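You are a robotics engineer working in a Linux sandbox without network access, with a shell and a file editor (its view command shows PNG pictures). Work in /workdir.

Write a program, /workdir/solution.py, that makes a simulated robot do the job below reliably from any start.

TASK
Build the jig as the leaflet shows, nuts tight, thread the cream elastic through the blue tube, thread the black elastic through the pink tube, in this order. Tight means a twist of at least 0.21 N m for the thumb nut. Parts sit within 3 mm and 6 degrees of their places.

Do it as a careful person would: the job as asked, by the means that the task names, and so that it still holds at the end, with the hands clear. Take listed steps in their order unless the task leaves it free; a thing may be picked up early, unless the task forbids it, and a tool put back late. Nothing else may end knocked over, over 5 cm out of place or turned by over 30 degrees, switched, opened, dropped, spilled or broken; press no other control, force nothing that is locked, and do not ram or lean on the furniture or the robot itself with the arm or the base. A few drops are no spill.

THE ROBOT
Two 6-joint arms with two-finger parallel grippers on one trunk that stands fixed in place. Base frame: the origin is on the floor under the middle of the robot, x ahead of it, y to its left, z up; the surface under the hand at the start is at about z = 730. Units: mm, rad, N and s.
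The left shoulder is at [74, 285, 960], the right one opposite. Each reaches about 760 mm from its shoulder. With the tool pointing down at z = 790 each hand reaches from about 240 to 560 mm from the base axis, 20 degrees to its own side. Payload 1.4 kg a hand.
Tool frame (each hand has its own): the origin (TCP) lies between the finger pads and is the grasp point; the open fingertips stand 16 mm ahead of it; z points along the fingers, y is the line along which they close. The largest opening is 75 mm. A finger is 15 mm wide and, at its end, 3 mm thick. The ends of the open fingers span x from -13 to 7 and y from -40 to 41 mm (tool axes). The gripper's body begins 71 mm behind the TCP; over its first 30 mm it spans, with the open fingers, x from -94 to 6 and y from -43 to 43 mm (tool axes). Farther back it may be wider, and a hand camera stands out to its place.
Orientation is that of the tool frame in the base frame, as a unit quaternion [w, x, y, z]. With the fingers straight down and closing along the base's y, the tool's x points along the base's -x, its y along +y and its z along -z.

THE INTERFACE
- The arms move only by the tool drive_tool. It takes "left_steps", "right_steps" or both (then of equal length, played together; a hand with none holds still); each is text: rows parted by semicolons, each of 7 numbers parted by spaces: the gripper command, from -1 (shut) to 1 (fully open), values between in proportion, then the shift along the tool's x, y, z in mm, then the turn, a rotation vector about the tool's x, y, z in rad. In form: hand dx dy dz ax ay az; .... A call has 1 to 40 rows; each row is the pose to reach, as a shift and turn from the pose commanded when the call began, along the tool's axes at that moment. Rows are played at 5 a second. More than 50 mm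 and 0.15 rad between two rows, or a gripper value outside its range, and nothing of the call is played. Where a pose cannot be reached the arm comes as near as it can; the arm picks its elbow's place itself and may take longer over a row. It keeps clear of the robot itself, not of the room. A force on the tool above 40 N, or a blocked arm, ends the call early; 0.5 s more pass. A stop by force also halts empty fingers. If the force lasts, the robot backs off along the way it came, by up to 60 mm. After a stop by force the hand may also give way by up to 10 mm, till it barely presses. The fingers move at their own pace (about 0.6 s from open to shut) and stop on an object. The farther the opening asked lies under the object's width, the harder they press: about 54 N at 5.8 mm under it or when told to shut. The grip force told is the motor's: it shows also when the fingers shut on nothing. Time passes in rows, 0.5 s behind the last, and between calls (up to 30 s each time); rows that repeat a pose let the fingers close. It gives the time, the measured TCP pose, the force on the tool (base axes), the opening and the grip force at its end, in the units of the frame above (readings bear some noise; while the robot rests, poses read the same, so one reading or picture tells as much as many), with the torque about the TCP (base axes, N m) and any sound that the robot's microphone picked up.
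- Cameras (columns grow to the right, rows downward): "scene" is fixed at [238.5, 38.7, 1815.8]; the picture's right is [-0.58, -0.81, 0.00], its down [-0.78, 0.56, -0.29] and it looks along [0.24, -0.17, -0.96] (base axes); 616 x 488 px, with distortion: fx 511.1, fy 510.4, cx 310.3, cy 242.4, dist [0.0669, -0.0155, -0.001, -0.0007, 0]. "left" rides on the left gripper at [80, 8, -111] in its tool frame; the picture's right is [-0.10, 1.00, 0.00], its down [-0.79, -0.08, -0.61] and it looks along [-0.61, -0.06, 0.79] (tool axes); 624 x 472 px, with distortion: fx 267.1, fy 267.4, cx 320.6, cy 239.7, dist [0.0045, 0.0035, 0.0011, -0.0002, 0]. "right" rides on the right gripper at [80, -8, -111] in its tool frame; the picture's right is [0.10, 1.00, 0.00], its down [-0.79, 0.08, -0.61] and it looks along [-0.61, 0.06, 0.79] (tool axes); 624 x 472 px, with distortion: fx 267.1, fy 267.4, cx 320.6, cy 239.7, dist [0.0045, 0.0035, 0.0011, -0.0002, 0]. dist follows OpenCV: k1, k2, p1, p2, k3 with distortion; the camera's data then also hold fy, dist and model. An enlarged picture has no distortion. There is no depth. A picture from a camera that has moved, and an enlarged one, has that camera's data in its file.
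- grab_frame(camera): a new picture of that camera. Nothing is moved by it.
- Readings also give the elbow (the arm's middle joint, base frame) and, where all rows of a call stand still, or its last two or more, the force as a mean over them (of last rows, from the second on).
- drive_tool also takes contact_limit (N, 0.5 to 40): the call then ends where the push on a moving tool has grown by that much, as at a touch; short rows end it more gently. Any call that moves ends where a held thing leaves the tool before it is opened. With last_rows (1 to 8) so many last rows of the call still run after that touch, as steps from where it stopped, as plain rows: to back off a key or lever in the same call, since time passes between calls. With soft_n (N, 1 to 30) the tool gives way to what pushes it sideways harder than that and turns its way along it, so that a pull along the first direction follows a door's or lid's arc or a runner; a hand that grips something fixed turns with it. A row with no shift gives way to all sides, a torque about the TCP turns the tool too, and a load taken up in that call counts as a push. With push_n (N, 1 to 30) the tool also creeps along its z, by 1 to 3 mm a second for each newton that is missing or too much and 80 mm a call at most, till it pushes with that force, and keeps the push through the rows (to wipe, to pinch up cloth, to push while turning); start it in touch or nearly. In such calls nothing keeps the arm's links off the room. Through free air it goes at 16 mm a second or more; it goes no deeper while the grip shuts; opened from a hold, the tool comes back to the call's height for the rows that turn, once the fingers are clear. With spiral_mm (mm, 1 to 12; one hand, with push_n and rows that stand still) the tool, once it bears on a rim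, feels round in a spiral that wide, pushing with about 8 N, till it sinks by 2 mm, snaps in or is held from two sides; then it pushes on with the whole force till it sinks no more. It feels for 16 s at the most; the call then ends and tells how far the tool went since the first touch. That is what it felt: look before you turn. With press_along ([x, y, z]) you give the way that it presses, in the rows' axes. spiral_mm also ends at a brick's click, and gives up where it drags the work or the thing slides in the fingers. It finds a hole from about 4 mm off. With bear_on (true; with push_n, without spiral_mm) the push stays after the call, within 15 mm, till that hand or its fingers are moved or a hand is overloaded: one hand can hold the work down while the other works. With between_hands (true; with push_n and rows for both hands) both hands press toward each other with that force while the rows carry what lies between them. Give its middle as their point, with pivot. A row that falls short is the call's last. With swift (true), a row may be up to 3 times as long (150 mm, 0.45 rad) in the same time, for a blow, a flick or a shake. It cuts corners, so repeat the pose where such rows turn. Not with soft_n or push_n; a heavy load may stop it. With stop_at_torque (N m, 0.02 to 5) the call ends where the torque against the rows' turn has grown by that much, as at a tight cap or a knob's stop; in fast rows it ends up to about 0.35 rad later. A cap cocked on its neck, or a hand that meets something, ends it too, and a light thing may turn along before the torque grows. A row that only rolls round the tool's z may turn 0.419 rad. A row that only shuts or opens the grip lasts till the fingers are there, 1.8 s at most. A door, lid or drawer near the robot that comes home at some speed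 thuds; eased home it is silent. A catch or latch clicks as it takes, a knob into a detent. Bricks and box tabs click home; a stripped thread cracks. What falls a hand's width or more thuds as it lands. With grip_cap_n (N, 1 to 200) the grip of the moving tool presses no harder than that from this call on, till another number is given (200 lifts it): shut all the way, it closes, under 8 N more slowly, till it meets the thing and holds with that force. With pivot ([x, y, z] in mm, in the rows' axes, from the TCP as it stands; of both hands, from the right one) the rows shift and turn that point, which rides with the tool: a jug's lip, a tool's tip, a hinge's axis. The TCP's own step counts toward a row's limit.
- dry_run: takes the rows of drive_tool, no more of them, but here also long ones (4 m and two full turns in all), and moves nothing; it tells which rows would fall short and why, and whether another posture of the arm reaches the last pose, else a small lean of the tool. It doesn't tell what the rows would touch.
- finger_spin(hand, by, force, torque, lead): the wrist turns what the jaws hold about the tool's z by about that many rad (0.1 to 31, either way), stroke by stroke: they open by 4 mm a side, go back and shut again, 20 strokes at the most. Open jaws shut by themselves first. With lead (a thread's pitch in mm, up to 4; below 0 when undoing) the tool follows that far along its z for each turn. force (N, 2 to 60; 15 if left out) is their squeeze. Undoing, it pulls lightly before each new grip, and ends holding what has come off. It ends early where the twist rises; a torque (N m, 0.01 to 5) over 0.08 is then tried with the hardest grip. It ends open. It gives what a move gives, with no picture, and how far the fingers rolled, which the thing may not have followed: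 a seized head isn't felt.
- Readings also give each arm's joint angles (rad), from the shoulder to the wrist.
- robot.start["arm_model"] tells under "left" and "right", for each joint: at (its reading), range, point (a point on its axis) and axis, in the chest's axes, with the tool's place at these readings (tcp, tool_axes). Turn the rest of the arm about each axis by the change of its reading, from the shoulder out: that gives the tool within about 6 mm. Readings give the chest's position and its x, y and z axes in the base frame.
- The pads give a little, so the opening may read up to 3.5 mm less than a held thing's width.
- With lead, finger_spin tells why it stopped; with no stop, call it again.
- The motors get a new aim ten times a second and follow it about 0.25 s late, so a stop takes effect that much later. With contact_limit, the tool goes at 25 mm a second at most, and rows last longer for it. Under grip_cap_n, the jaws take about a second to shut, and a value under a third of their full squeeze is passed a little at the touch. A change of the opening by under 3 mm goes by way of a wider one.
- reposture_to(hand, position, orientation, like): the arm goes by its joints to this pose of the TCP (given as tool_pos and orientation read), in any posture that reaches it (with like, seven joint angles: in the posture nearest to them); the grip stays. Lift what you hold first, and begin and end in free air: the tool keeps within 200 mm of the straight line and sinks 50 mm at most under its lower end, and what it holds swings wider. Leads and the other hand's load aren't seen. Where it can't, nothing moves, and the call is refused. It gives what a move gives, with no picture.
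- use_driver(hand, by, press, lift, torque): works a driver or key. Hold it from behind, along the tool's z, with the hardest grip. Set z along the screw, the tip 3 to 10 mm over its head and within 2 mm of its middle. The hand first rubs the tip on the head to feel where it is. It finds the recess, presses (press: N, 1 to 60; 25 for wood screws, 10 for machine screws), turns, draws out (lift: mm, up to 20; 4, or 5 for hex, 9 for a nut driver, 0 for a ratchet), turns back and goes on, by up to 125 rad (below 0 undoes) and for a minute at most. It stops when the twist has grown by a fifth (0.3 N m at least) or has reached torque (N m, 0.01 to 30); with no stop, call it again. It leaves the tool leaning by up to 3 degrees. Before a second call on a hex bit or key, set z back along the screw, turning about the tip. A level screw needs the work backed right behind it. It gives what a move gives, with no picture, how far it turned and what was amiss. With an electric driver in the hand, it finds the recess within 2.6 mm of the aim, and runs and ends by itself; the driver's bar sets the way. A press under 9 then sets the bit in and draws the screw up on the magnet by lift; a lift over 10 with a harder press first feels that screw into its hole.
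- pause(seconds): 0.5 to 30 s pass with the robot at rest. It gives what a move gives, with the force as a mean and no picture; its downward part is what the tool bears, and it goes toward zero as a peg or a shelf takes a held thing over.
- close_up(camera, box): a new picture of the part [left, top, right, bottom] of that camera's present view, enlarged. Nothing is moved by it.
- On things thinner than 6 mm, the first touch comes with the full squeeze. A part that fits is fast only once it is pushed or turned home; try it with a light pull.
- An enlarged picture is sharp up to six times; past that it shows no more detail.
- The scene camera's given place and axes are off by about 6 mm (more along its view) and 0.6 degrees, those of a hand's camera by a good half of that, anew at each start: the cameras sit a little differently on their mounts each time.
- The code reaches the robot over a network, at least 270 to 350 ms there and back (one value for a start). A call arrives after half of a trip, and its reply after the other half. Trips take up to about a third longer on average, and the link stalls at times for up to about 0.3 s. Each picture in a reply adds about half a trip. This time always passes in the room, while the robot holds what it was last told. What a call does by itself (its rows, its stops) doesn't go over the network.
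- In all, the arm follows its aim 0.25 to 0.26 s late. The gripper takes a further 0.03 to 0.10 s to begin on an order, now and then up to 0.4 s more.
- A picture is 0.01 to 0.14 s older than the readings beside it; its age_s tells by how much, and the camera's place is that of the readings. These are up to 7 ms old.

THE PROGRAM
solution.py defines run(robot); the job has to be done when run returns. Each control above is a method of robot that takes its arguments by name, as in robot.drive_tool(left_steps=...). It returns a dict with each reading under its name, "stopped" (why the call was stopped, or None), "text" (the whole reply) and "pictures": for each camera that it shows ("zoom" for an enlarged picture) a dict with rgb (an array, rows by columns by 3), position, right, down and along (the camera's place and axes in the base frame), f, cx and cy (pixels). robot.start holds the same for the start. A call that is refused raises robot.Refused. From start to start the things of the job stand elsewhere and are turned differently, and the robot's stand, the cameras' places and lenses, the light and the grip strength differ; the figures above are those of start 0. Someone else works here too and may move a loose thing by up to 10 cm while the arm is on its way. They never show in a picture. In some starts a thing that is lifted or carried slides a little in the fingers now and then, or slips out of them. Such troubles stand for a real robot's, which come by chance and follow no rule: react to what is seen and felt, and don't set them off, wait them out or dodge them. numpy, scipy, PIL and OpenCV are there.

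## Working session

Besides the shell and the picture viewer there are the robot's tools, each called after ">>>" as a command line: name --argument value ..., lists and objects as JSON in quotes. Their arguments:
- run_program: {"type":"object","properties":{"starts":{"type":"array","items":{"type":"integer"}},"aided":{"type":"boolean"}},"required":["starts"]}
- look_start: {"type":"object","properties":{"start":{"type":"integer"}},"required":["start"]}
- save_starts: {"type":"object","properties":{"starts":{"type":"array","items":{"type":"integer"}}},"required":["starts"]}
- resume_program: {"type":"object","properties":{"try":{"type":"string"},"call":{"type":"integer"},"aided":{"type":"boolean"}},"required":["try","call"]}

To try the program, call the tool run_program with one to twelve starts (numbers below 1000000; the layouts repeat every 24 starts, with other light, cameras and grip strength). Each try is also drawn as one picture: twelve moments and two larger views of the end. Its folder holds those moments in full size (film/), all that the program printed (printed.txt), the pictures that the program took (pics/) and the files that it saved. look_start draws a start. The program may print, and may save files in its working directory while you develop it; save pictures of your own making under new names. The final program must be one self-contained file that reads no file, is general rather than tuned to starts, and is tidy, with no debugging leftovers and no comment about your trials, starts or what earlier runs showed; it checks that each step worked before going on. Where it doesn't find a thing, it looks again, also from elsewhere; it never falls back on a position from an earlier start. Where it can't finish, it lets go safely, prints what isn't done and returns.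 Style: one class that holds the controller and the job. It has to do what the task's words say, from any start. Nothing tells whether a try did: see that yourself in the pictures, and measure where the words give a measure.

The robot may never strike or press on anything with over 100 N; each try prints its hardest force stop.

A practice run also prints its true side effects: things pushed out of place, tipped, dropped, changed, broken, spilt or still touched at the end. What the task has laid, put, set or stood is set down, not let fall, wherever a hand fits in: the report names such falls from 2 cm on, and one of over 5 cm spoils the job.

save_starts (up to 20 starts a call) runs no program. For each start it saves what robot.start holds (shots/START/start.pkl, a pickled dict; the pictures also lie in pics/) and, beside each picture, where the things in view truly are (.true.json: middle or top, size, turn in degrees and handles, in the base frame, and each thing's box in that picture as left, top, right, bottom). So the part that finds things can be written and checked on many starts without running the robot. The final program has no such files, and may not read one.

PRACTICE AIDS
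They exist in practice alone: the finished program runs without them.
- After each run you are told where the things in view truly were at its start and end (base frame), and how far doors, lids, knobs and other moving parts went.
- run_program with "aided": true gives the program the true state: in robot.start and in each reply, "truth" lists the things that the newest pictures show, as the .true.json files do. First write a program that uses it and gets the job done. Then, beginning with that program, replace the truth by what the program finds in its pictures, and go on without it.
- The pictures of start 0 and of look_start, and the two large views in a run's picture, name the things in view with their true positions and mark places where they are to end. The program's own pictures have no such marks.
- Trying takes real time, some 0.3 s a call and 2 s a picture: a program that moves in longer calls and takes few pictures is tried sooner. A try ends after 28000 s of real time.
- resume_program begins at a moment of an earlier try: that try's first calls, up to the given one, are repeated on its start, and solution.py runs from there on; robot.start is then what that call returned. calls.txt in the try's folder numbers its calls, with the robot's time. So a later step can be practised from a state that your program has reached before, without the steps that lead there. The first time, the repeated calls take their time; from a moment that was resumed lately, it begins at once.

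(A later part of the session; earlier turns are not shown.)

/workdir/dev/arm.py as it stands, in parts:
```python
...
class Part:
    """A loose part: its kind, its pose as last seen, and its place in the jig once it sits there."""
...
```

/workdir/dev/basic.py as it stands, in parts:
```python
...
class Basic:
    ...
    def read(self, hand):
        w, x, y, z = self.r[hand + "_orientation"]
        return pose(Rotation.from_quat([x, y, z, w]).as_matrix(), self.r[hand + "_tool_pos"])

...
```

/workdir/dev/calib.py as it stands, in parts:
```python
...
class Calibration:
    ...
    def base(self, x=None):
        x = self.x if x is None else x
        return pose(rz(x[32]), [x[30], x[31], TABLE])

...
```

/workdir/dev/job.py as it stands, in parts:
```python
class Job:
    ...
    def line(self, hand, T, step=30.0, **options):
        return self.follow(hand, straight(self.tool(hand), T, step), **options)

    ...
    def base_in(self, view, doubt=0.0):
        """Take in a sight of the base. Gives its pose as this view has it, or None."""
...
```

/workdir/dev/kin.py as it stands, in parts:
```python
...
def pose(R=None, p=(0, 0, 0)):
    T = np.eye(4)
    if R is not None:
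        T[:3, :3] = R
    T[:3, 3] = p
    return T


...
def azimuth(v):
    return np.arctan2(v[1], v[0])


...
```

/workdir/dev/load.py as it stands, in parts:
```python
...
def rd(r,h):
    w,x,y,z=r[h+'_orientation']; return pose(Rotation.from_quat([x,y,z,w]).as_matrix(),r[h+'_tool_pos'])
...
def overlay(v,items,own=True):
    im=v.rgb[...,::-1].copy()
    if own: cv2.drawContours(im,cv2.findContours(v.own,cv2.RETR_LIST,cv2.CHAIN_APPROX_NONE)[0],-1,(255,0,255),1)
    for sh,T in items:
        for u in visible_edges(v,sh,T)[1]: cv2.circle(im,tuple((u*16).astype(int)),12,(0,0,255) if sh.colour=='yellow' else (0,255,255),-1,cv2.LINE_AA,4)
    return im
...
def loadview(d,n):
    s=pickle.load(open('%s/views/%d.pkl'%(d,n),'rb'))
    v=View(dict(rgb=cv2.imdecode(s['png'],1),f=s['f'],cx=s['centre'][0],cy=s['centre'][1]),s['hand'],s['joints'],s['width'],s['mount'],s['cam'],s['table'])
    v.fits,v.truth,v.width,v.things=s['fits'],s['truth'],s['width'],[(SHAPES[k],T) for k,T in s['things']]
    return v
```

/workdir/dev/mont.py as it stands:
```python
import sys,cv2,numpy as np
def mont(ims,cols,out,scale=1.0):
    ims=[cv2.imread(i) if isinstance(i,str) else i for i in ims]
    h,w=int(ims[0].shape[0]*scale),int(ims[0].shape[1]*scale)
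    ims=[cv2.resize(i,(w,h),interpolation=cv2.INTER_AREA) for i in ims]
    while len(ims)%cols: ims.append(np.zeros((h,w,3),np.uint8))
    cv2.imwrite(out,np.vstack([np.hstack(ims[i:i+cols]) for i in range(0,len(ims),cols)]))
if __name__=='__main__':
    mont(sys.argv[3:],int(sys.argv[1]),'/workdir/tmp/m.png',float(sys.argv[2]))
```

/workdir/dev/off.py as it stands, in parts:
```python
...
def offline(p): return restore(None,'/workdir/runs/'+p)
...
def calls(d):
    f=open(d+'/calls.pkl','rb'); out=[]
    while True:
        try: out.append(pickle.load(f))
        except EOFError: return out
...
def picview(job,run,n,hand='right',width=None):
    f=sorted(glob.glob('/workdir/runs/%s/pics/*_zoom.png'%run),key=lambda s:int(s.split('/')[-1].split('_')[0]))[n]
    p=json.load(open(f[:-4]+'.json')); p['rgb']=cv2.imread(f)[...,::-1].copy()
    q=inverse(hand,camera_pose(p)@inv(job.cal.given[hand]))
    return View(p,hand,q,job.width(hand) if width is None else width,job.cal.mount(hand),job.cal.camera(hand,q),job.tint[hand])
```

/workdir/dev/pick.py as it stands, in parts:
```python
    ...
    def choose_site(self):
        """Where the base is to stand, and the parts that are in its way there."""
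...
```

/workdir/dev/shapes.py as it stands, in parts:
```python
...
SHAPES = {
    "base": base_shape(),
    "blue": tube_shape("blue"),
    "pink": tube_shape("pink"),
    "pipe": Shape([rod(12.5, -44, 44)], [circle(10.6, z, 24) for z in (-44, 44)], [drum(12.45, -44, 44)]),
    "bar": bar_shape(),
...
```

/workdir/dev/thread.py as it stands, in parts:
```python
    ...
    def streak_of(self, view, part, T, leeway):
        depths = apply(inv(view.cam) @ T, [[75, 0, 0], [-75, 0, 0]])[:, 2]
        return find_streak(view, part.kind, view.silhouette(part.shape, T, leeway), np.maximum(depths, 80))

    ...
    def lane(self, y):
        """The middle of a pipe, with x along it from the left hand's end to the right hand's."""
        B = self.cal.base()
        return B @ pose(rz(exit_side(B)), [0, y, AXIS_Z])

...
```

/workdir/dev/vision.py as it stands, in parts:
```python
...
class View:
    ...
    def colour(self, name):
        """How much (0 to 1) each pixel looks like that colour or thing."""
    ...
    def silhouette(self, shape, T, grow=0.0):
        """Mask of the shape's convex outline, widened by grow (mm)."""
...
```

View /workdir/tmp/m.png

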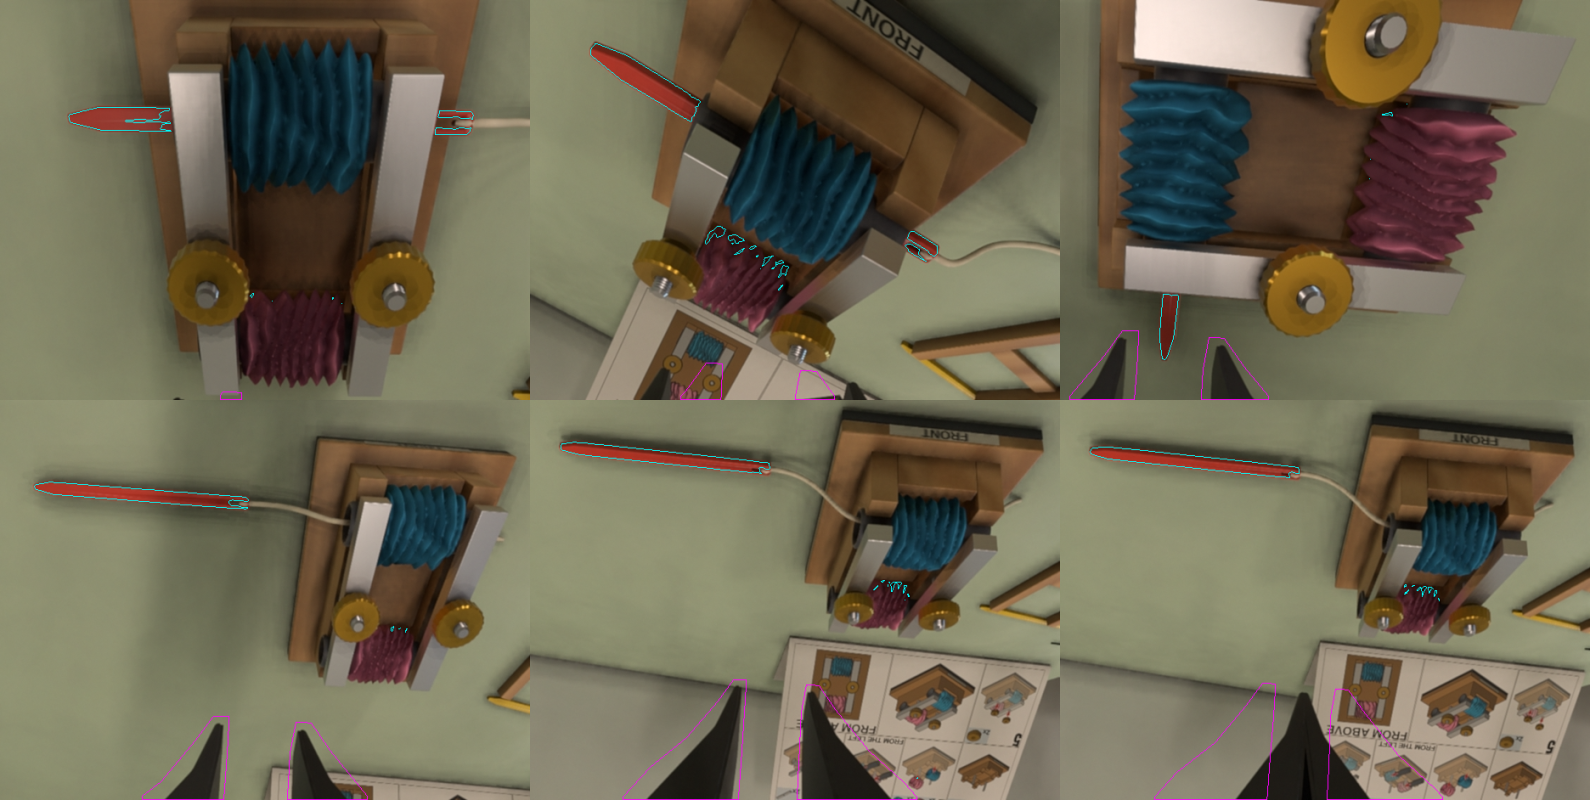

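```bash
cd /workdir; ls runs/030_start2/film; python3 - <<'E'
import sys,glob
sys.path.insert(0,'/workdir/dev')
from mont import mont
f=[sorted(glob.glob('/workdir/runs/030_start%d/pics/*_zoom.png'%s),key=lambda s:int(s.split('/')[-1].split('_')[0]))[k] for k in (-1,-2) for s in (2,4,11)]
mont(f,3,'/workdir/tmp/m.png',0.85)
E
awk '$1>1640 && $1<1795' runs/030_start3/log.txt | cut -c1-190 | grep -v -E "viewpoint|base_in|lane_view|watch_bodkin" | head -70
```

```text
00_0s.png
01_48s.png
02_121s.png
03_175s.png
04_257s.png
05_360s.png
06_564s.png
07_797s.png
08_1040s.png
09_1217s.png
10_1427s.png
11_1617s.png
1642.3 #575      travel left [384.3 10.0 807.1|z 0.06 -0.63 -0.77] off [-5.9 -0.2 -2.1] 0.9deg F [ 1.4 -0.2 -1.8] w 6.90 -> None cpu 0.2
1646.3 #576         travel right [360.6 -158.6 909.8|z 0.17 0.02 -0.98] off [-4.7  5.5  2.4] 1.2deg F [0.6 0.4 1.1] w 26.10 -> None cpu 0.2
1646.3 #577        look right v147 zoom 2.0 cpu 0.0
1652.8 #578         travel right [291.9 -168.0 894.3|z 0.64 0.09 -0.77] off [-2.1  0.   3.9] 0.7deg F [1.6 0.9 0.7] w 26.10 -> None cpu 0.1
1652.8 #579        look right v148 zoom 1.8 cpu 0.0
1652.8 #579       watch [-65.5  -2.9   3.7] [-0.2  0.3] was [-75.4  -6.9   6. ] misfit 0.07
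1658.3 #580      line left [381.7 -0.7 803.0|z 0.06 -0.63 -0.78] off [ 1.8 -0.4  2. ] 0.5deg F [-1.1  1.8  0.6] w 6.90 -> True
1667.3 #584      settle left [381.7 -0.7 803.0|z 0.06 -0.63 -0.78] off [1.1 1.9 0.7] 0.4deg F [0.  1.  0.8] w 6.90 -> 0.86
1667.3 #585        look right v149 zoom 1.9 cpu 0.0
1667.3 #585       watch [-57.5   0.9   0.8] [-0.3 -0.9] was [-56.9   0.7  -0.2] misfit 0.05
1673.5 #586     travel right [348.6 -329.0 960.0|z 0.00 0.00 -1.00] off [ 5.2 -3.6 -0.3] 2.0deg F [-2.5  0.1 -1.1] w 26.10 -> None cpu 0.1
1677.8 #587     pushed [-105.6 0.7 1.3|z -0.00 0.00 1.00] short 1.31 [-1.7  1.5 -0.1]
1680.8 #588     pushed [-73.4 1.8 1.4|z -0.00 -0.01 1.00] short -0.84 [-1.7  1.4  1.7]
1683.9 #589     pushed [-42.9 0.4 1.2|z -0.01 -0.00 1.00] short -1.26 [-2.8  2.4  0.6]
1687.1 #590     pushed [-14.7 -0.4 -0.2|z -0.01 -0.00 1.00] short -1.50 [-3.4  1.9  1.1]
1690.0 #591     pushed [11.3 0.6 -0.5|z -0.00 -0.01 1.00] short 0.44 [-2.8  2.8  0.7]
1692.7 #592     let_go left 22 [-4.3 44.8 45. ]
1694.9 #593      fingers left 22 -> 21.70
1697.1 #594      line left [391.5 -96.8 841.1|z 0.06 -0.63 -0.77] off [ 4.9 -0.9 -1.5] 0.4deg F [ 2.3 -1.  -1.2] w 21.70 -> True
1697.1 #594    park left
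1702.9 #595     travel left [294.1 413.1 990.0|z 0.00 0.00 -1.00] off [3.  1.7 3.3] 0.8deg F [1.8 0.6 1.3] w 21.70 -> None cpu 0.2
1702.9 #595    draw yellow@407,-219 45.00
1706.0 #596        travel right [365.3 -219.0 909.8|z 0.17 0.04 -0.98] off [-6.5  4.7  1.2] 0.9deg F [2.6 0.7 0.2] w 26.10 -> None cpu 0.1
1706.0 #597       look right v150 zoom 2.2 cpu 0.0
1712.4 #598        travel right [284.4 -205.5 885.2|z 0.71 -0.02 -0.71] off [-2.4 -0.9  1. ] 1.1deg F [1.  0.2 1.1] w 26.10 -> None cpu 0.1
1712.4 #599       look right v151 zoom 2.2 cpu 0.0
1712.4 #599      watch [86.9  2.9 -6.9] [13.6 -0.2] was [86.  0. -7.] misfit 2.39
1722.8 #600     travel right [405.3 -264.4 850.2|z -0.00 0.00 -1.00] off [0.3 1.6 1.6] 0.4deg F [ 0.5 -0.3  1.5] w 29.90 -> None cpu 1.2
1722.8 #601      look right v152 zoom 1.7 cpu 0.0
1722.8 #601     close_on right yellow@392,-225 [405.9 -265.9 787.0|z -0.00 0.00 -1.00] [0. 0. 2.]
1728.4 #602        TEXT drive_tool stops so far: 1, the hardest at 40 N | stopped in row 5 (right hand): the force on the tool passed its limit at 40 N (the readings are from after the stop)
1730.8 #603         TEXT drive_tool stops so far: 1, the hardest at 40 N
1730.8 #603      line right [405.9 -265.9 842.0|z -0.00 0.00 -1.00] off [ 0.9 -1.4 12.2] 1.4deg F [ 0.4  0.6 -0.6] w 29.90 -> True
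1730.8 #603     close_on -> False
1735.4 #604           TEXT drive_tool stops so far: 1, the hardest at 40 N
1735.4 #604        travel right [367.2 -225.0 909.8|z 0.17 -0.01 -0.98] off [-0.9  0.3  6.5] 0.6deg F [2.5 0.6 0.7] w 29.90 -> None cpu 0.2
1735.4 #605       look right v153 zoom 2.4 cpu 0.0
1742.1 #606           TEXT drive_tool stops so far: 1, the hardest at 40 N
1742.1 #606        travel right [290.1 -253.1 887.3|z 0.69 0.15 -0.71] off [-0.7  0.4  2.1] 0.5deg F [1.5 1.6 0.8] w 29.90 -> None cpu 0.1
1742.1 #607       look right v154 zoom 2.3 cpu 0.0
1742.1 #607      watch [ 75.8 -12.   -2.2] [ 0.7 -0.3] was [90.3  0.  -7. ] misfit 7.84
1742.1 #607    !! draw the black elastic's bodkin doesn't stand out of the pipe
1742.1 #607   !! thread the black elastic's bodkin doesn't stand out of the pipe
1742.1 #607   free_hands
1742.1 #607   thread yellow 45.00
1742.1 #607    feed yellow 45.00
1742.1 #607     park right
1748.6 #608         TEXT drive_tool stops so far: 1, the hardest at 40 N
1748.6 #608      travel right [294.1 -413.1 990.0|z 0.00 0.00 -1.00] off [ 7.3 -2.6 -1.5] 2.0deg F [-1.4  1.3 -0.5] w 29.90 -> None cpu 0.1
1748.6 #608     take_bodkin yellow -0.68
1748.6 #608      measure_bodkin left yellow@392,-225
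1756.2 #609           TEXT drive_tool stops so far: 1, the hardest at 40 N
1756.2 #609        travel left [334.7 -209.4 881.4|z 0.71 -0.06 -0.71] off [-9.5 -4.6  3.2] 1.6deg F [-1.5  3.3  0.3] w 21.70 -> None cpu 0.4
1756.2 #610       look left v155 zoom 2.2 cpu 0.0
1756.2 #610       bodkin [406.4 -218.7 779.7|z 0.00 -0.02 1.00] [-79.5  -1.2] misfit 0.05 slimmer 0.66
1761.7 #611           TEXT drive_tool stops so far: 1, the hardest at 40 N
1761.7 #611        travel left [405.7 -159.7 883.0|z 0.23 -0.32 -0.92] off [ 8.4  2.5 -5. ] 0.8deg F [ 2.  -1.7 -0.4] w 21.70 -> None cpu 0.2
1761.7 #612       look left v156 zoom 2.1 cpu 0.0
1761.7 #612       bodkin [406.6 -215.8 780.3|z 0.00 0.05 1.00] [-86.7   2.6] misfit 0.17 slimmer 4.12
1761.7 #612      measure_bodkin -> v156
1761.7 #612      bodkin_grasp left yellow@407,-216 v156 ((-63,0),(-66,1),(-60,1)) (-0.68) (0,-0.15,0.15)
1761.7 #612      bodkin_grasp -> ([402.5 -144.6 785.5|z 0.04 -0.66 -0.75],26.00)
1761.7 #612      pinch left yellow@407,-216 ([402.5 -144.6 785.5|z 0.04 -0.66 -0.75],26.00)
1770.6 #613          TEXT drive_tool stops so far: 1, the hardest at 40 N
1770.6 #613       travel left [402.5 -144.6 827.5|z 0.04 -0.66 -0.75] off [-3.9  2.9 -4.2] 1.1deg F [ 3.  -3.1  0. ] w 25.50 -> None cpu 0.4
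1770.6 #614       look left v157 zoom 3.8 cpu 0.0
1770.6 #614       pinch [ 3.9  0.5 -0.1 -0.   0.2  5.2] misfit 0.42
1770.6 #614       close_on left yellow@407,-220 [396.8 -149.2 785.5|z 0.04 -0.66 -0.75] [-21.3 142.5  -6. ]
1775.6 #615          TEXT drive_tool stops so far: 1, the hardest at 40 N
1778.5 #616           TEXT drive_tool stops so far: 1, the hardest at 40 N
```

View /workdir/tmp/m.png

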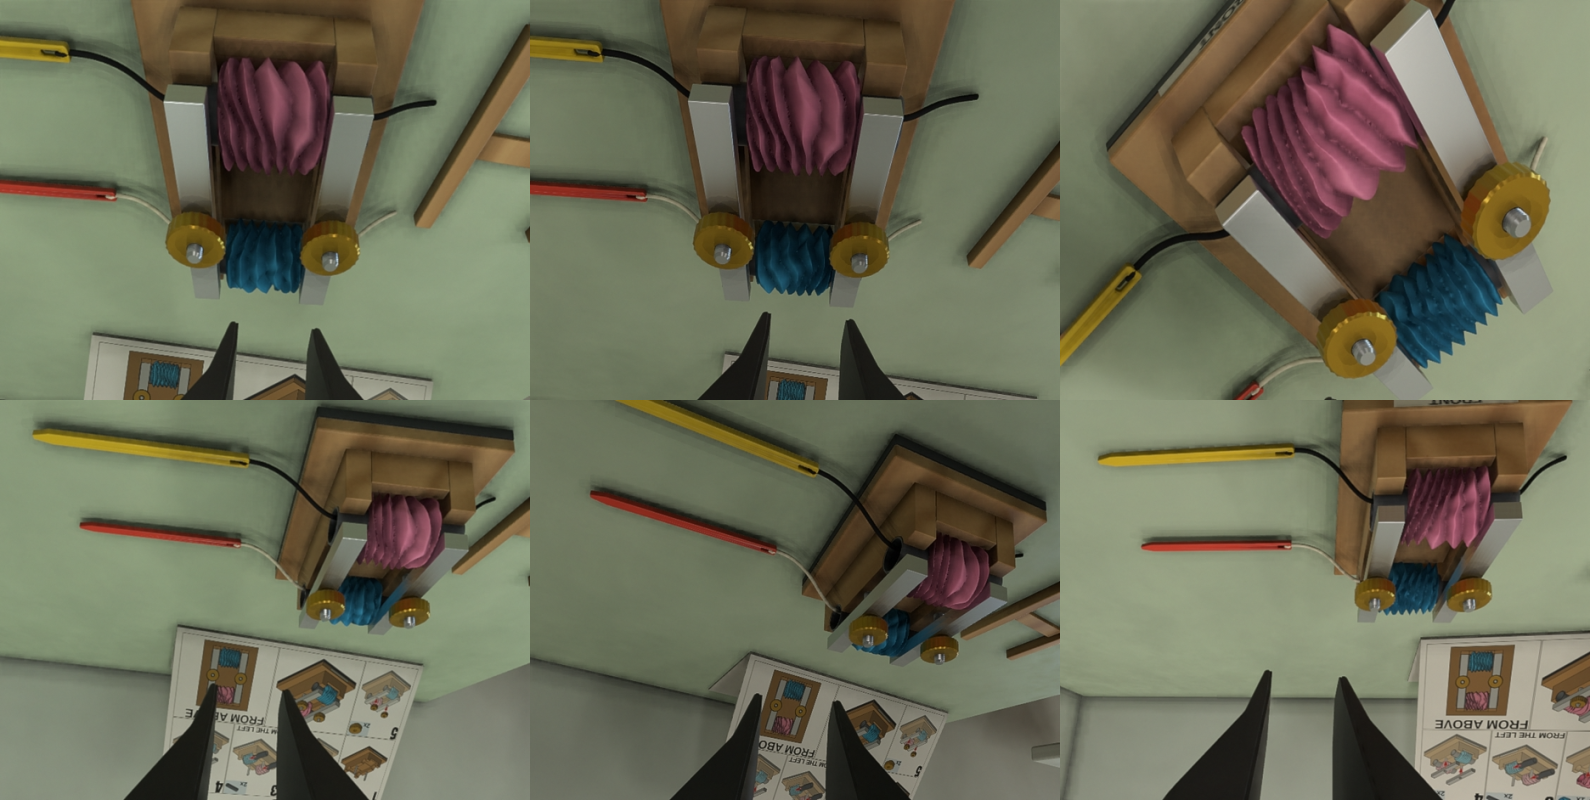

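```bash
cd /workdir; cat > tmp/a.py <<'E'
exec(open('/workdir/dev/off.py').read())
job=offline('030_start3/state_524.pkl')
ims=[]
for n,w in zip((150,151,152,153,154),(26,26,30,30,30)):
    v=picview(job,'030_start3',n,width=w)
    im=overlay(v,[]); m=(v.colour('yellow')>0.5).astype(np.uint8); cv2.drawContours(im,cv2.findContours(m,cv2.RETR_LIST,cv2.CHAIN_APPROX_NONE)[0],-1,(255,255,0),1); ims.append(im)
    job.base_in(v,0.3)
    L=job.lane(45); g=L@pose(None,[11+40,0,-7])
    s=job.streak_of(v,Part('yellow',g),g,12)
    cv2.drawContours(im,cv2.findContours(v.silhouette(SHAPES['yellow'],g,12).astype(np.uint8),cv2.RETR_LIST,cv2.CHAIN_APPROX_NONE)[0],-1,(255,255,255),1)
    if s: cv2.line(im,*[tuple(p.astype(int)) for p in s[0]],(0,0,255),2)
mont(ims,3,'/workdir/tmp/m.png',0.85)
C=calls('/workdir/runs/030_start3')
for n,kw,r,st in C:
    if 1722<r['clock']<1732: print(r['clock'],st,kw,r['right_tool_pos'],r['right_contact_force'],r['text'][-400:] if r['stopped'] else '')
E
python3 tmp/a.py | cut -c1-1100
```

```text
1722.8 ['travel'] {'right_steps': '-0.2000 -2.1823 -0.7386 6.2004 -0.0005 0.0832 0.0715;-0.2000 -5.8550 -2.5642 11.4405 0.0132 0.1301 0.1493;-0.2000 -9.4497 -4.7687 17.0353 0.0289 0.1767 0.2292;-0.2000 -12.9515 -7.3905 22.9732 0.0465 0.2228 0.3112;-0.2000 -16.3412 -10.4669 29.2413 0.0660 0.2684 0.3952;-0.2000 -19.5958 -14.0344 35.8243 0.0874 0.3134 0.4810;-0.2000 -22.6877 -18.1272 42.7047 0.1108 0.3577 0.5686;-0.2000 -25.5853 -22.7779 49.8621 0.1361 0.4014 0.6579;-0.2000 -28.2521 -28.0159 57.2736 0.1633 0.4444 0.7489;-0.2000 -30.6480 -33.8673 64.9126 0.1923 0.4866 0.8414;-0.2000 -32.7286 -40.3539 72.7495 0.2233 0.5281 0.9353;-0.2000 -34.4459 -47.4930 80.7506 0.2562 0.5688 1.0306;-0.2000 -35.7490 -55.2958 88.8789 0.2909 0.6087 1.1271;-0.2000 -36.5843 -63.7676 97.0935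 0.3275 0.6478 1.2247;-0.2000 -36.8966 -72.9064 105.3499 0.3659 0.6862 1.3234;-0.2000 -36.6296 -82.7027 113.6000 0.4063 0.7239 1.4230;-0.2000 -35.7269 -93.1386 121.7925 0.4485 0.7608 1.5234;-0.2000 -17.3394 -87.9584 133.1381 0.4505 0.7646 1.5226;-0.2000 -17.3394 -87.9584 133.1381 0.4505 0.7646 1.5226;-0.2000 -17.3394 -87.9
1728.4 ['close_on'] {'right_steps': '-0.2000 -2.1650 -2.6405 27.9141 -0.0006 0.0006 0.0048;-0.2000 -2.0160 -3.8169 41.8792 -0.0007 0.0006 0.0048;-0.2000 -1.8887 -4.8240 53.8511 -0.0008 0.0005 0.0048;-0.2000 -1.7829 -5.6626 63.8290 -0.0009 0.0005 0.0048;-0.2000 -1.7829 -5.6626 63.8290 -0.0009 0.0005 0.0048;-0.2000 -1.7829 -5.6626 63.8290 -0.0009 0.0005 0.0048;-0.2000 -1.7829 -5.6626 63.8290 -0.0009 0.0005 0.0048'} [429.8, -252.8, 803.2] [1.3, 0.3, -0.3] ]
right_elbow: [216.4, -298.0, 1186.2]
right joints allow a turn about the tool's z of: [0.698, -3.491]
chest position: [-0.1, 0.0, 960.0]
chest axes: [[1.0, 0.0, 0.0], [0.0, 1.0, 0.0], [0.0, 0.0, 1.0]]
stops so far: 1, the hardest at 40 N
stopped in row 5 (right hand): the force on the tool passed its limit at 40 N (the readings are from after the stop); the commanded pose is now the measured one
1730.8 ['line'] {'right_steps': '-0.2000 -1.5968 8.5472 -31.7256 -0.0300 -0.0296 0.0017;-0.2000 -2.1456 10.2140 -53.0033 -0.0375 -0.0444 -0.0009;-0.2000 -2.1456 10.2140 -53.0033 -0.0375 -0.0444 -0.0009;-0.2000 -2.1456 10.2140 -53.0033 -0.0375 -0.0444 -0.0009'} [432.7, -255.7, 858.4] [0.4, 0.6, -0.6] 
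```

View /workdir/tmp/m.png

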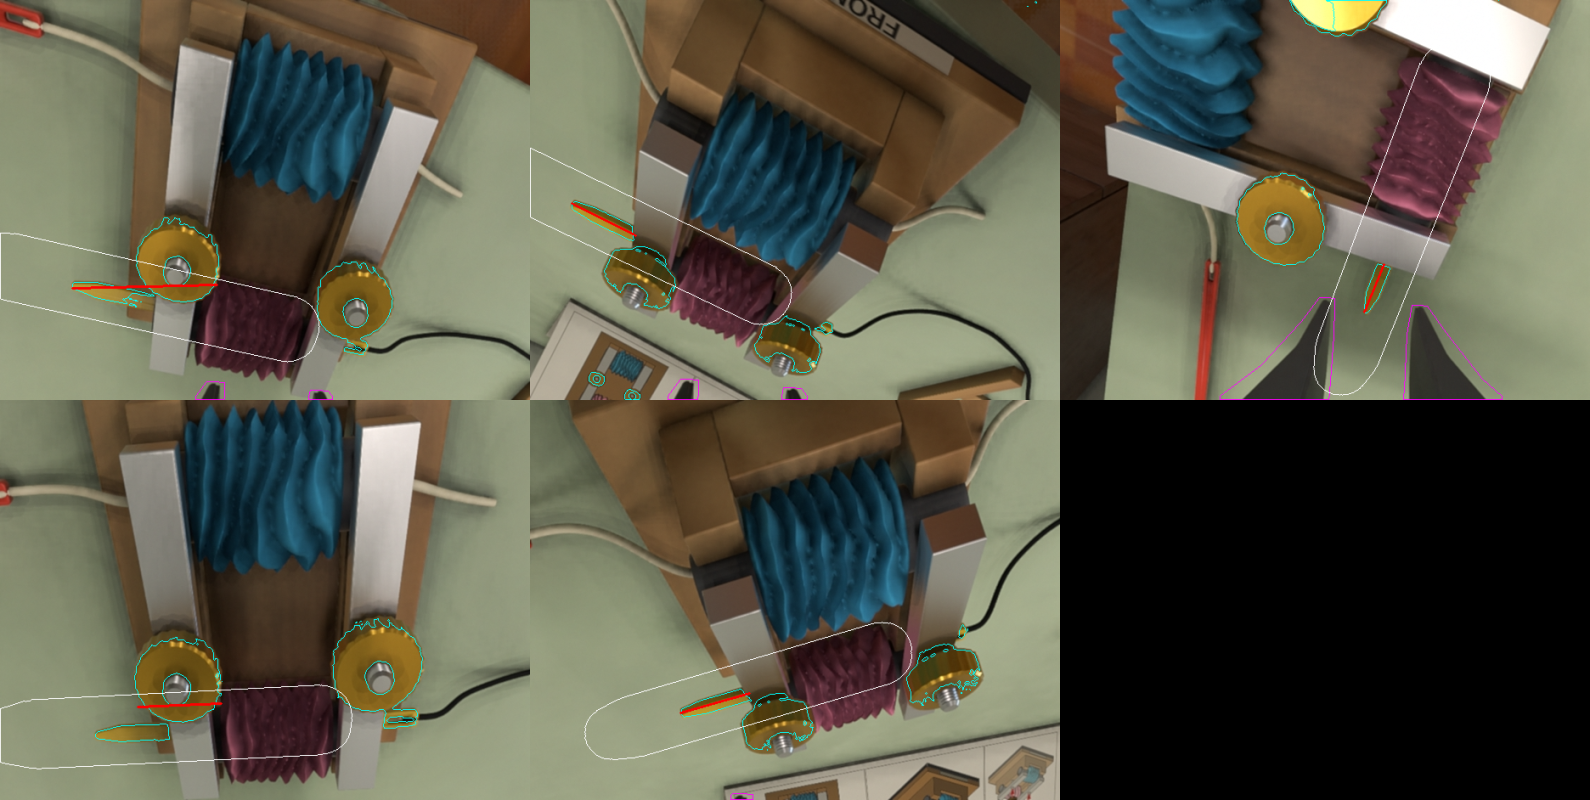

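```bash
cd /workdir; awk '$1>374 && $1<481' runs/030_start6/log.txt | cut -c1-150 | grep -v -E "viewpoint|base_in|lane_view|watch_bodkin|travel|line|look|settle" | head -50; awk '$1>63 && $1<247' runs/030_start7/log.txt | cut -c1-190 | grep -v -E "viewpoint|travel|look right|settle|sight|TEXT" | head -90
```

```text
 375.5 #166      seen_at v44 [395.5 -220.3 727.6|z 0.00 -0.00 1.00] bar@400,-252 [34.5 0.0 76.5|z 0.00 0.00 -1.00]
 375.5 #166       seen_at [np.float64(0.98), np.float64(0.24), np.float64(0.52), np.float64(0.5), np.float64(0.45)] 129 [-0.6 -0.8  0.8 -0.3  0.2 -0.2
 375.5 #166      seen_at -> [35.3 0.6 75.7|z -0.01 -0.00 -1.00]
 375.5 #166     inspect -> [35.3 0.6 75.7|z -0.01 -0.00 -1.00]
 375.5 #166   CHECKPOINT fit_bar 166
 375.5 #166   fit_bar -34.50
 375.5 #166    take bar
 375.5 #166     pick right bar@650,-372 True
 375.5 #166     pick -> False
 375.5 #166     shift bar@650,-372
 375.5 #166      pick right bar@650,-372 False
 380.5 #167       sight right bar@650,-372
 380.5 #168       sight -> True
 384.5 #169       sight right bar@651,-378 True
 384.5 #170       sight -> False
 384.5 #170       search right bar@651,-378
 389.3 #172      pick -> False
 389.3 #172      pick right nut@650,-266 False
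 393.0 #173       sight right nut@650,-266
 393.0 #174       sight -> True
 396.9 #175       sight right nut@651,-266 True
 396.9 #176       sight -> True
 396.9 #176       close_on right nut@650,-267 [646.3 -273.7 744.4|z 0.38 0.66 -0.64]
 407.7 #182        fingers right 0 -> 29.10
 409.4 #183       close_on -> True
 409.4 #183      pick -> True
 409.4 #183      put_down right
 409.4 #183       free_spot right nut@650,-267 [650.2 -267.1 734.4|z 0.00 0.00 1.00]
 409.4 #183       free_spot -> [450.0 -455.0 734.4|z 0.00 -0.00 1.00]
 416.5 #185       let_go right 53.10 [ 0.  0. 60.]
 418.0 #186        fingers right 53.10 -> 53.00
 419.7 #187     pick right bar@726,-416 True
 419.7 #187     pick -> False
 419.7 #187     shift bar@726,-416
 419.7 #187      pick right bar@726,-416 False
 419.7 #187      pick -> False
 419.7 #187      pick right nut@456,-455 False
 422.5 #188       sight right nut@456,-455
 422.5 #189       sight -> True
 426.4 #190       sight right nut@462,-459 False
 426.4 #191       sight -> True
 426.4 #191       close_on right nut@460,-457 [457.4 -455.3 750.5|z 0.30 -0.17 -0.94]
 432.7 #194        fingers right 0 -> 28.60
 434.4 #195       close_on -> True
 434.4 #195      pick -> True
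 434.4 #195      put_down right
 434.4 #195       free_spot right nut@460,-457 [460.3 -457.1 735.5|z 0.00 -0.00 1.00]
 434.4 #195       free_spot -> [450.0 -455.0 735.5|z 0.00 -0.00 1.00]
 438.5 #197       let_go right 52.60 [ 0.  0. 60.]
 440.9 #198        fingers right 52.60 -> 52.50
  64.1 #23   CHECKPOINT survey 23
  64.1 #23   set_base_right
  64.1 #23    choose_site
  64.1 #23    choose_site -> ([355.0 -170.0 730.0|z 0.00 0.00 1.00],(blue@322,-193))
  64.1 #23    shift blue@322,-193
  64.1 #23     pick right blue@322,-193 False
  72.9 #25      close_on right blue@324,-191 [323.8 -191.5 769.1|z 0.00 0.00 -1.00]
  77.8 #27       fingers right 0 -> 43.50
  79.2 #28       line right [323.8 -191.5 799.1|z 0.00 0.00 -1.00] off [7.  2.7 5.8] 1.2deg F [ 0.7 -0.7 -1.5] w 43.50 -> True
  79.2 #28      close_on -> True
  79.2 #28     pick -> True
  79.2 #28     put_down right
  79.2 #28      free_spot right blue@324,-191 [323.8 -191.5 753.1|z -0.00 -0.00 1.00]
  79.2 #28      free_spot -> [330.0 -335.0 753.1|z -0.00 -0.00 1.00]
  83.9 #30      let_go right 67.50 [ 0.  0. 60.]
  86.2 #31       fingers right 67.50 -> 67.60
  87.8 #32       line right [327.1 -335.1 829.2|z -0.01 -0.00 -1.00] off [ 7.4 -0.8  1.4] 1.8deg F [ 0.1  0.1 -1.4] w 67.60 -> True
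  87.8 #32    choose_site
  87.8 #32    choose_site -> ([355.0 -170.0 730.0|z 0.00 0.00 1.00],())
  87.8 #32    drag [355.0 -170.0 730.0|z 0.00 0.00 1.00]
  97.8 #34     base_in v12 0.30 -> [-0.5  1.4 -0.8  0.2  0.1  0.1] fit(0.80 n300 c0.72 [503.3 -163.7 729.0|z 0.00 -0.00 1.00]) cpu 0.4
 102.8 #36     fingers right 0 -> 16.70
 111.1 #39     line right [319.7 -150.2 796.1|z 0.24 0.22 -0.95] off [-1.3  0.4 -0.6] 0.4deg F [-1.5  1.6 -0.9] w 16.70 -> True
 111.1 #39     let_go right 38.00 [ 0.  0. 70.]
 113.0 #40      fingers right 38.00 -> 38.00
 114.5 #41      line right [318.4 -149.8 865.6|z 0.23 0.23 -0.95] off [5.4 2.4 3.1] 1.6deg F [ 0.5  0.7 -1.5] w 38.00 -> True
 114.5 #41    look_at_base
 116.6 #43     base_in v13 1.00 -> [-0.7 -0.6 -0.5 -0.1  0.1 -0. ] fit(0.75 n406 c0.96 [339.2 -173.7 729.2|z 0.00 -0.00 1.00]) cpu 0.4
 116.6 #43    look_at_base -> (v13,[339.5 -173.6 729.5|z 0.00 -0.00 1.00])
 116.6 #43    choose_site
 116.6 #43    choose_site -> ([355.0 -170.0 730.0|z 0.00 0.00 1.00],())
 116.6 #43    drag [355.0 -170.0 730.0|z 0.00 0.00 1.00]
 120.0 #45     base_in v14 0.30 -> [-1.3 -0.3  0.2 -0.1  0.4  0.1] fit(0.79 n325 c0.79 [339.4 -172.9 730.3|z 0.01 -0.00 1.00]) cpu 0.3
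 124.7 #47     fingers right 0 -> 16.70
 130.9 #50     line right [310.5 -153.7 794.8|z 0.19 0.19 -0.96] off [-1.9  0.5 -0.6] 0.4deg F [-4.5  0.3  0.9] w 16.90 -> True
 130.9 #50     let_go right 38.00 [ 0.  0. 70.]
 132.4 #51      fingers right 38.00 -> 38.10
 133.9 #52      line right [308.6 -153.3 864.2|z 0.18 0.19 -0.96] off [6.9 3.6 2.8] 2.0deg F [ 0.3  0.5 -1.2] w 38.10 -> True
 133.9 #52    look_at_base
 135.9 #54     base_in v15 1.00 -> [-0.4 -0.3 -0.2 -0.   0.1 -0. ] fit(0.76 n397 c0.94 [332.1 -176.8 729.8|z 0.00 -0.00 1.00]) cpu 1.0
 135.9 #54    look_at_base -> (v15,[332.1 -176.8 729.8|z 0.00 -0.00 1.00])
 135.9 #54    choose_site
 135.9 #54    choose_site -> ([355.0 -170.0 730.0|z 0.00 0.00 1.00],())
 135.9 #54    drag [355.0 -170.0 730.0|z 0.00 0.00 1.00]
 140.2 #56     base_in v16 0.30 -> [-1.2 -0.4  0.  -0.1  0.3  0.2] fit(0.75 n324 c0.79 [331.4 -176.3 730.0|z 0.01 -0.00 1.00]) cpu 0.3
 144.9 #58     fingers right 0 -> 17.00
 151.1 #61     line right [303.7 -157.1 794.1|z 0.13 0.17 -0.98] off [-2.4  0.3 -0.2] 0.5deg F [-5.   0.9  1.6] w 17.10 -> True
 151.1 #61     let_go right 38.00 [ 0.  0. 70.]
 152.6 #62      fingers right 38.00 -> 38.30
 154.1 #63      line right [301.3 -156.8 863.9|z 0.12 0.17 -0.98] off [6.4 5.2 0.4] 2.1deg F [ 1.   0.6 -1. ] w 38.30 -> True
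 154.1 #63    look_at_base
 156.3 #65     base_in v17 1.00 -> [-0.3 -0.4 -0.2 -0.1  0.1 -0. ] fit(0.77 n399 c0.95 [324.4 -180.6 729.8|z 0.00 -0.00 1.00]) cpu 1.2
 156.3 #65    look_at_base -> (v17,[324.4 -180.5 729.8|z 0.00 -0.00 1.00])
 156.3 #65    choose_site
 156.3 #65    choose_site -> ([355.0 -170.0 730.0|z 0.00 0.00 1.00],())
 156.3 #65    drag [355.0 -170.0 730.0|z 0.00 0.00 1.00]
 160.9 #67     base_in v18 0.30 -> [-1.2 -0.6  0.2 -0.1  0.3  0.1] fit(0.77 n319 c0.77 [323.5 -179.9 730.2|z 0.01 -0.00 1.00]) cpu 0.4
 165.6 #69     fingers right 0 -> 17.10
 172.4 #72     line right [299.4 -159.1 793.0|z 0.09 0.15 -0.98] off [-3.1  0.1 -0.1] 0.7deg F [-5.   2.5 -0.3] w 17.50 -> True
 172.4 #72     let_go right 38.00 [ 0.  0. 70.]
 173.9 #73      fingers right 38.00 -> 38.60
 175.4 #74      line right [296.3 -159.0 862.9|z 0.07 0.15 -0.99] off [7.6 2.9 3. ] 1.9deg F [ 0.4  0.9 -1.7] w 38.60 -> True
 175.4 #74    look_at_base
 178.0 #76     base_in v19 1.00 -> [-1.  -0.6  0.1 -0.2  0.2  0. ] fit(0.73 n459 c0.96 [318.4 -181.9 730.1|z 0.01 -0.00 1.00]) cpu 1.5
 178.0 #76    look_at_base -> (v19,[318.5 -182.0 730.1|z 0.00 -0.00 1.00])
 178.0 #76    choose_site
 178.0 #76    choose_site -> ([355.0 -170.0 730.0|z 0.00 0.00 1.00],())
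 178.0 #76    drag [355.0 -170.0 730.0|z 0.00 0.00 1.00]
 183.3 #78     base_in v20 0.30 -> [-1.1 -1.   0.2 -0.2  0.4 -0. ] fit(0.72 n317 c0.77 [317.8 -183.0 730.3|z 0.01 -0.00 1.00]) cpu 0.4
 188.0 #80     fingers right 0 -> 16.80
 194.8 #83     line right [300.9 -159.7 792.9|z 0.08 0.14 -0.99] off [-3.5  0.2  0.2] 0.6deg F [-5.2  1.8 -0.3] w 17.20 -> True
 194.8 #83     let_go right 38.00 [ 0.  0. 70.]
 196.3 #84      fingers right 38.00 -> 38.50
 197.7 #85      line right [297.4 -159.5 863.1|z 0.07 0.13 -0.99] off [5.3 2.7 3. ] 1.5deg F [-0.7 -0.8 -1.8] w 38.50 -> True
 197.7 #85    look_at_base
 200.4 #87     base_in v21 1.00 -> [-0.5 -0.4  0.  -0.1  0.1  0. ] fit(0.72 n460 c0.97 [319.2 -184.2 730.0|z 0.00 -0.00 1.00]) cpu 1.9
 200.4 #87    look_at_base -> (v21,[319.2 -184.2 730.0|z 0.00 -0.00 1.00])
 200.4 #87    choose_site
 200.4 #87    choose_site -> ([355.0 -170.0 730.0|z 0.00 0.00 1.00],())
 200.4 #87    drag [355.0 -170.0 730.0|z 0.00 0.00 1.00]
 206.0 #89     base_in v22 0.30 -> [-0.8 -0.9  0.4 -0.2  0.4 -0.1] fit(0.75 n322 c0.78 [318.3 -184.8 730.5|z 0.01 -0.00 1.00]) cpu 0.4
 210.7 #91     fingers right 0 -> 16.80
 217.5 #94     line right [289.8 -162.9 794.3|z 0.03 0.12 -0.99] off [-3.8  0.1  0.3] 0.8deg F [-3.5  0.4  1.2] w 17.40 -> True
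 217.5 #94     let_go right 38.00 [ 0.  0. 70.]
 219.0 #95      fingers right 38.00 -> 38.70
 220.5 #96      line right [286.0 -162.8 864.6|z 0.02 0.12 -0.99] off [3.3 2.  0.3] 2.0deg F [-0.5  0.  -0.8] w 38.70 -> True
 220.5 #96    look_at_base
 222.9 #98     base_in v23 1.00 -> [-0.7 -0.4  0.1 -0.1  0.2 -0. ] fit(0.29 n453 c0.95 [309.0 -192.0 733.4|z -0.01 0.00 1.00]) cpu 1.9
 222.9 #98    look_at_base -> (v23,[308.5 -187.9 730.1|z 0.00 -0.00 1.00])
 222.9 #98    choose_site
```

```bash
cd /workdir; cat > tmp/a.py <<'E'
exec(open('/workdir/dev/off.py').read())
job=offline('030_start7/state_23.pkl')
print('base',job.cal.base()[:3,3],np.degrees(job.cal.x[32]),[(p.kind,p.T[:2,3].round()) for p in job.parts])
print(np.degrees(azimuth(job.choose_site()[0][:3,0])))
C=calls('/workdir/runs/030_start7')
for n,kw,r,st in C:
    if 97<r['clock']<155 and st[0] in('drag','line','fingers'):
        rows=kw.get('right_steps','').split(';'); T=rd(r,'right')
        print(r['clock'],st,len(rows),np.array(rows[-1].split(),float)*[1,1,1,1,57,57,57],'->',T[:3,3],np.degrees([azimuth(T[:3,1]),np.arccos(-T[2,2]),np.arcsin(T[2,1])]),r['right_contact_force'],r['right_moment'],r['right_width'])
        if 'truth' in r: pass
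for n in range(12,24):
    v=loadview('/workdir/runs/030_start7',n)
    print(n,[(np.round(t['centre']),t['yaw']) for t in v.truth if t['name']=='jig base'])
E
python3 tmp/a.py | cut -c1-300
```

```text
base [ 504.19 -165.22  730.  ] 7.830102655129284 [('blue', array([ 322., -193.])), ('pink', array([ 621., -421.])), ('pipe', array([ 576., -303.])), ('pipe', array([ 285., -470.])), ('bar', array([ 345., -552.])), ('bar', array([ 631., -299.])), ('nut', array([ 445., -422.])), ('nut', array([ 691., 
-52.0
101.1 ['drag'] 7 [ 0.01 33.61  2.44 62.18  0.39 -0.36  0.56] -> [ 475.6 -174.4  792.5] [-172.62   24.24   -1.17] [0.3, 0.3, 1.7] [-0.03, 0.03, 0.0] 37.5
102.8 ['fingers'] 2 [-1.  0.  0.  0.  0.  0.  0.] -> [ 476.4 -174.4  792.2] [-172.57   24.26   -1.35] [-0.7, 0.1, 4.0] [-0.12, -0.23, -0.02] 16.7
107.7 ['drag'] 20 [ -1.   -60.08 129.47 -11.47  27.14  -1.71  54.24] -> [ 322.4 -150.1  798.7] [128.75  23.1   -0.05] [4.7, 1.5, -11.8] [0.06, 0.13, 0.35] 16.7
109.6 ['drag'] 5 [ -1.   -11.53  -8.54  16.52   0.82   1.64   1.93] -> [ 325.7 -149.6  797.3] [126.87  20.56   0.81] [-7.3, -0.4, -2.7] [-0.15, -0.46, 0.22] 16.7
111.1 ['line'] 3 [-1.   31.39  7.43 -0.27 -2.    5.68 -0.56] -> [ 324.4 -149.2  796.7] [127.03  20.32   1.11] [-1.5, 1.6, -0.9] [-0.4, -0.35, 0.08] 16.7
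113.0 ['fingers'] 2 [0.01 0.   0.   0.   0.   0.   0.  ] -> [ 324.3 -148.8  796.9] [127.13  20.42   1.06] [0.0, -0.1, 0.4] [-0.02, 0.01, 0.02] 38.0
114.5 ['line'] 3 [  0.01 -28.71   3.87 -74.72  -0.87  -1.48  -0.15] -> [ 329.9 -146.8  869.7] [126.52  21.86   1.06] [0.5, 0.7, -1.5] [0.0, -0.02, 0.04] 38.0
123.2 ['drag'] 7 [ 0.01 25.07 -4.27 55.52 -0.07 -0.72 -0.71] -> [ 318.8 -148.2  795.4] [127.16  26.1   -0.36] [-0.5, 1.2, 1.1] [-0.02, 0.04, -0.02] 38.0
124.7 ['fingers'] 2 [-1.  0.  0.  0.  0.  0.  0.] -> [ 319.9 -149.7  795.2] [127.04  26.19  -0.86] [-0.4, -0.5, 4.2] [-0.22, 0.19, 0.0] 16.7
127.1 ['drag'] 8 [ -1.   -27.5   -7.38 -12.9    0.3   -0.27  -0.12] -> [ 311.9 -155.1  797.5] [127.64  21.54  -0.04] [-3.8, 0.1, -7.8] [0.06, -0.23, 0.0] 16.7
129.2 ['drag'] 6 [ -1.   -27.14  -9.98  14.34   1.64  -1.2    1.52] -> [ 316.3 -153.1  795.5] [126.93  16.95   0.91] [-10.6, -0.4, 1.9] [-0.38, -0.5, 0.02] 16.9
130.9 ['line'] 4 [-1.   48.25 12.58 -5.23 -2.45  9.41  0.21] -> [ 314.4 -152.6  794.9] [126.92  16.66   1.13] [-4.5, 0.3, 0.9] [-0.3, -0.5, 0.01] 16.9
132.4 ['fingers'] 2 [0.01 0.   0.   0.   0.   0.   0.  ] -> [ 315.9 -152.1  794.6] [126.9   16.93   0.91] [-2.1, -1.2, 1.9] [0.01, 0.04, 0.05] 38.1
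133.9 ['line'] 3 [  0.01 -21.23   4.77 -76.46  -1.01  -0.66  -0.51] -> [ 321.4 -149.   867.6] [126.86  18.61   0.85] [0.3, 0.5, -1.2] [0.01, -0.02, -0.03] 38.1
143.4 ['drag'] 7 [ 0.01 25.55 -3.77 54.56  0.2  -0.67 -0.67] -> [ 311.8 -153.5  794.9] [126.59  25.99  -0.57] [-0.2, 0.7, 1.7] [-0.01, 0.01, 0.01] 38.1
144.9 ['fingers'] 2 [-1.  0.  0.  0.  0.  0.  0.] -> [ 311.7 -153.5  794.8] [126.61  26.02  -0.46] [-0.2, 0.5, 4.2] [-0.08, 0.17, 0.01] 17.0
147.1 ['drag'] 7 [ -1.   -34.6   -7.83  -9.6   -0.76  -0.19  -0.42] -> [ 304.8 -158.7  798.1] [127.07  19.75   0.92] [-5.0, 0.1, -6.2] [-0.04, -0.31, -0.06] 17.0
149.4 ['drag'] 7 [ -1.   -34.07 -13.23  18.18   1.41  -1.16  -0.1 ] -> [ 309.4 -156.5  794.4] [126.86  13.66   2.04] [-12.4, -0.7, 4.6] [-0.37, -0.48, -0.06] 17.1
151.1 ['line'] 4 [ -1.    61.29  17.92 -11.12  -3.11  12.54   0.95] -> [ 307.  -156.2  794.1] [127.    13.36   2.39] [-5.0, 0.9, 1.6] [-0.31, -0.46, -0.14] 17.1
152.6 ['fingers'] 2 [0.01 0.   0.   0.   0.   0.   0.  ] -> [ 310.9 -154.5  794. ] [126.93  14.13   2.26] [-0.4, -0.4, 0.6] [0.0, 0.05, -0.03] 38.3
154.1 ['line'] 3 [  0.01 -16.54   8.68 -77.78  -0.97  -0.54  -0.72] -> [ 313.5 -150.9  864.4] [127.36  15.36   2.27] [1.0, 0.6, -1.0] [0.01, 0.0, 0.0] 38.3
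12 [(array([ 510., -168.,  782.]), -173.0)]
13 [(array([ 347., -177.,  782.]), 128.0)]
14 [(array([ 347., -177.,  782.]), 128.0)]
15 [(array([ 339., -180.,  782.]), 127.0)]
16 [(array([ 339., -180.,  782.]), 127.0)]
17 [(array([ 331., -183.,  782.]), 126.0)]
18 [(array([ 331., -183.,  782.]), 126.0)]
19 [(array([ 325., -185.,  782.]), 126.0)]
20 [(array([ 325., -185.,  782.]), 126.0)]
21 [(array([ 325., -187.,  782.]), 124.0)]
22 [(array([ 325., -187.,  782.]), 124.0)]
23 [(array([ 315., -190.,  782.]), 125.0)]
```

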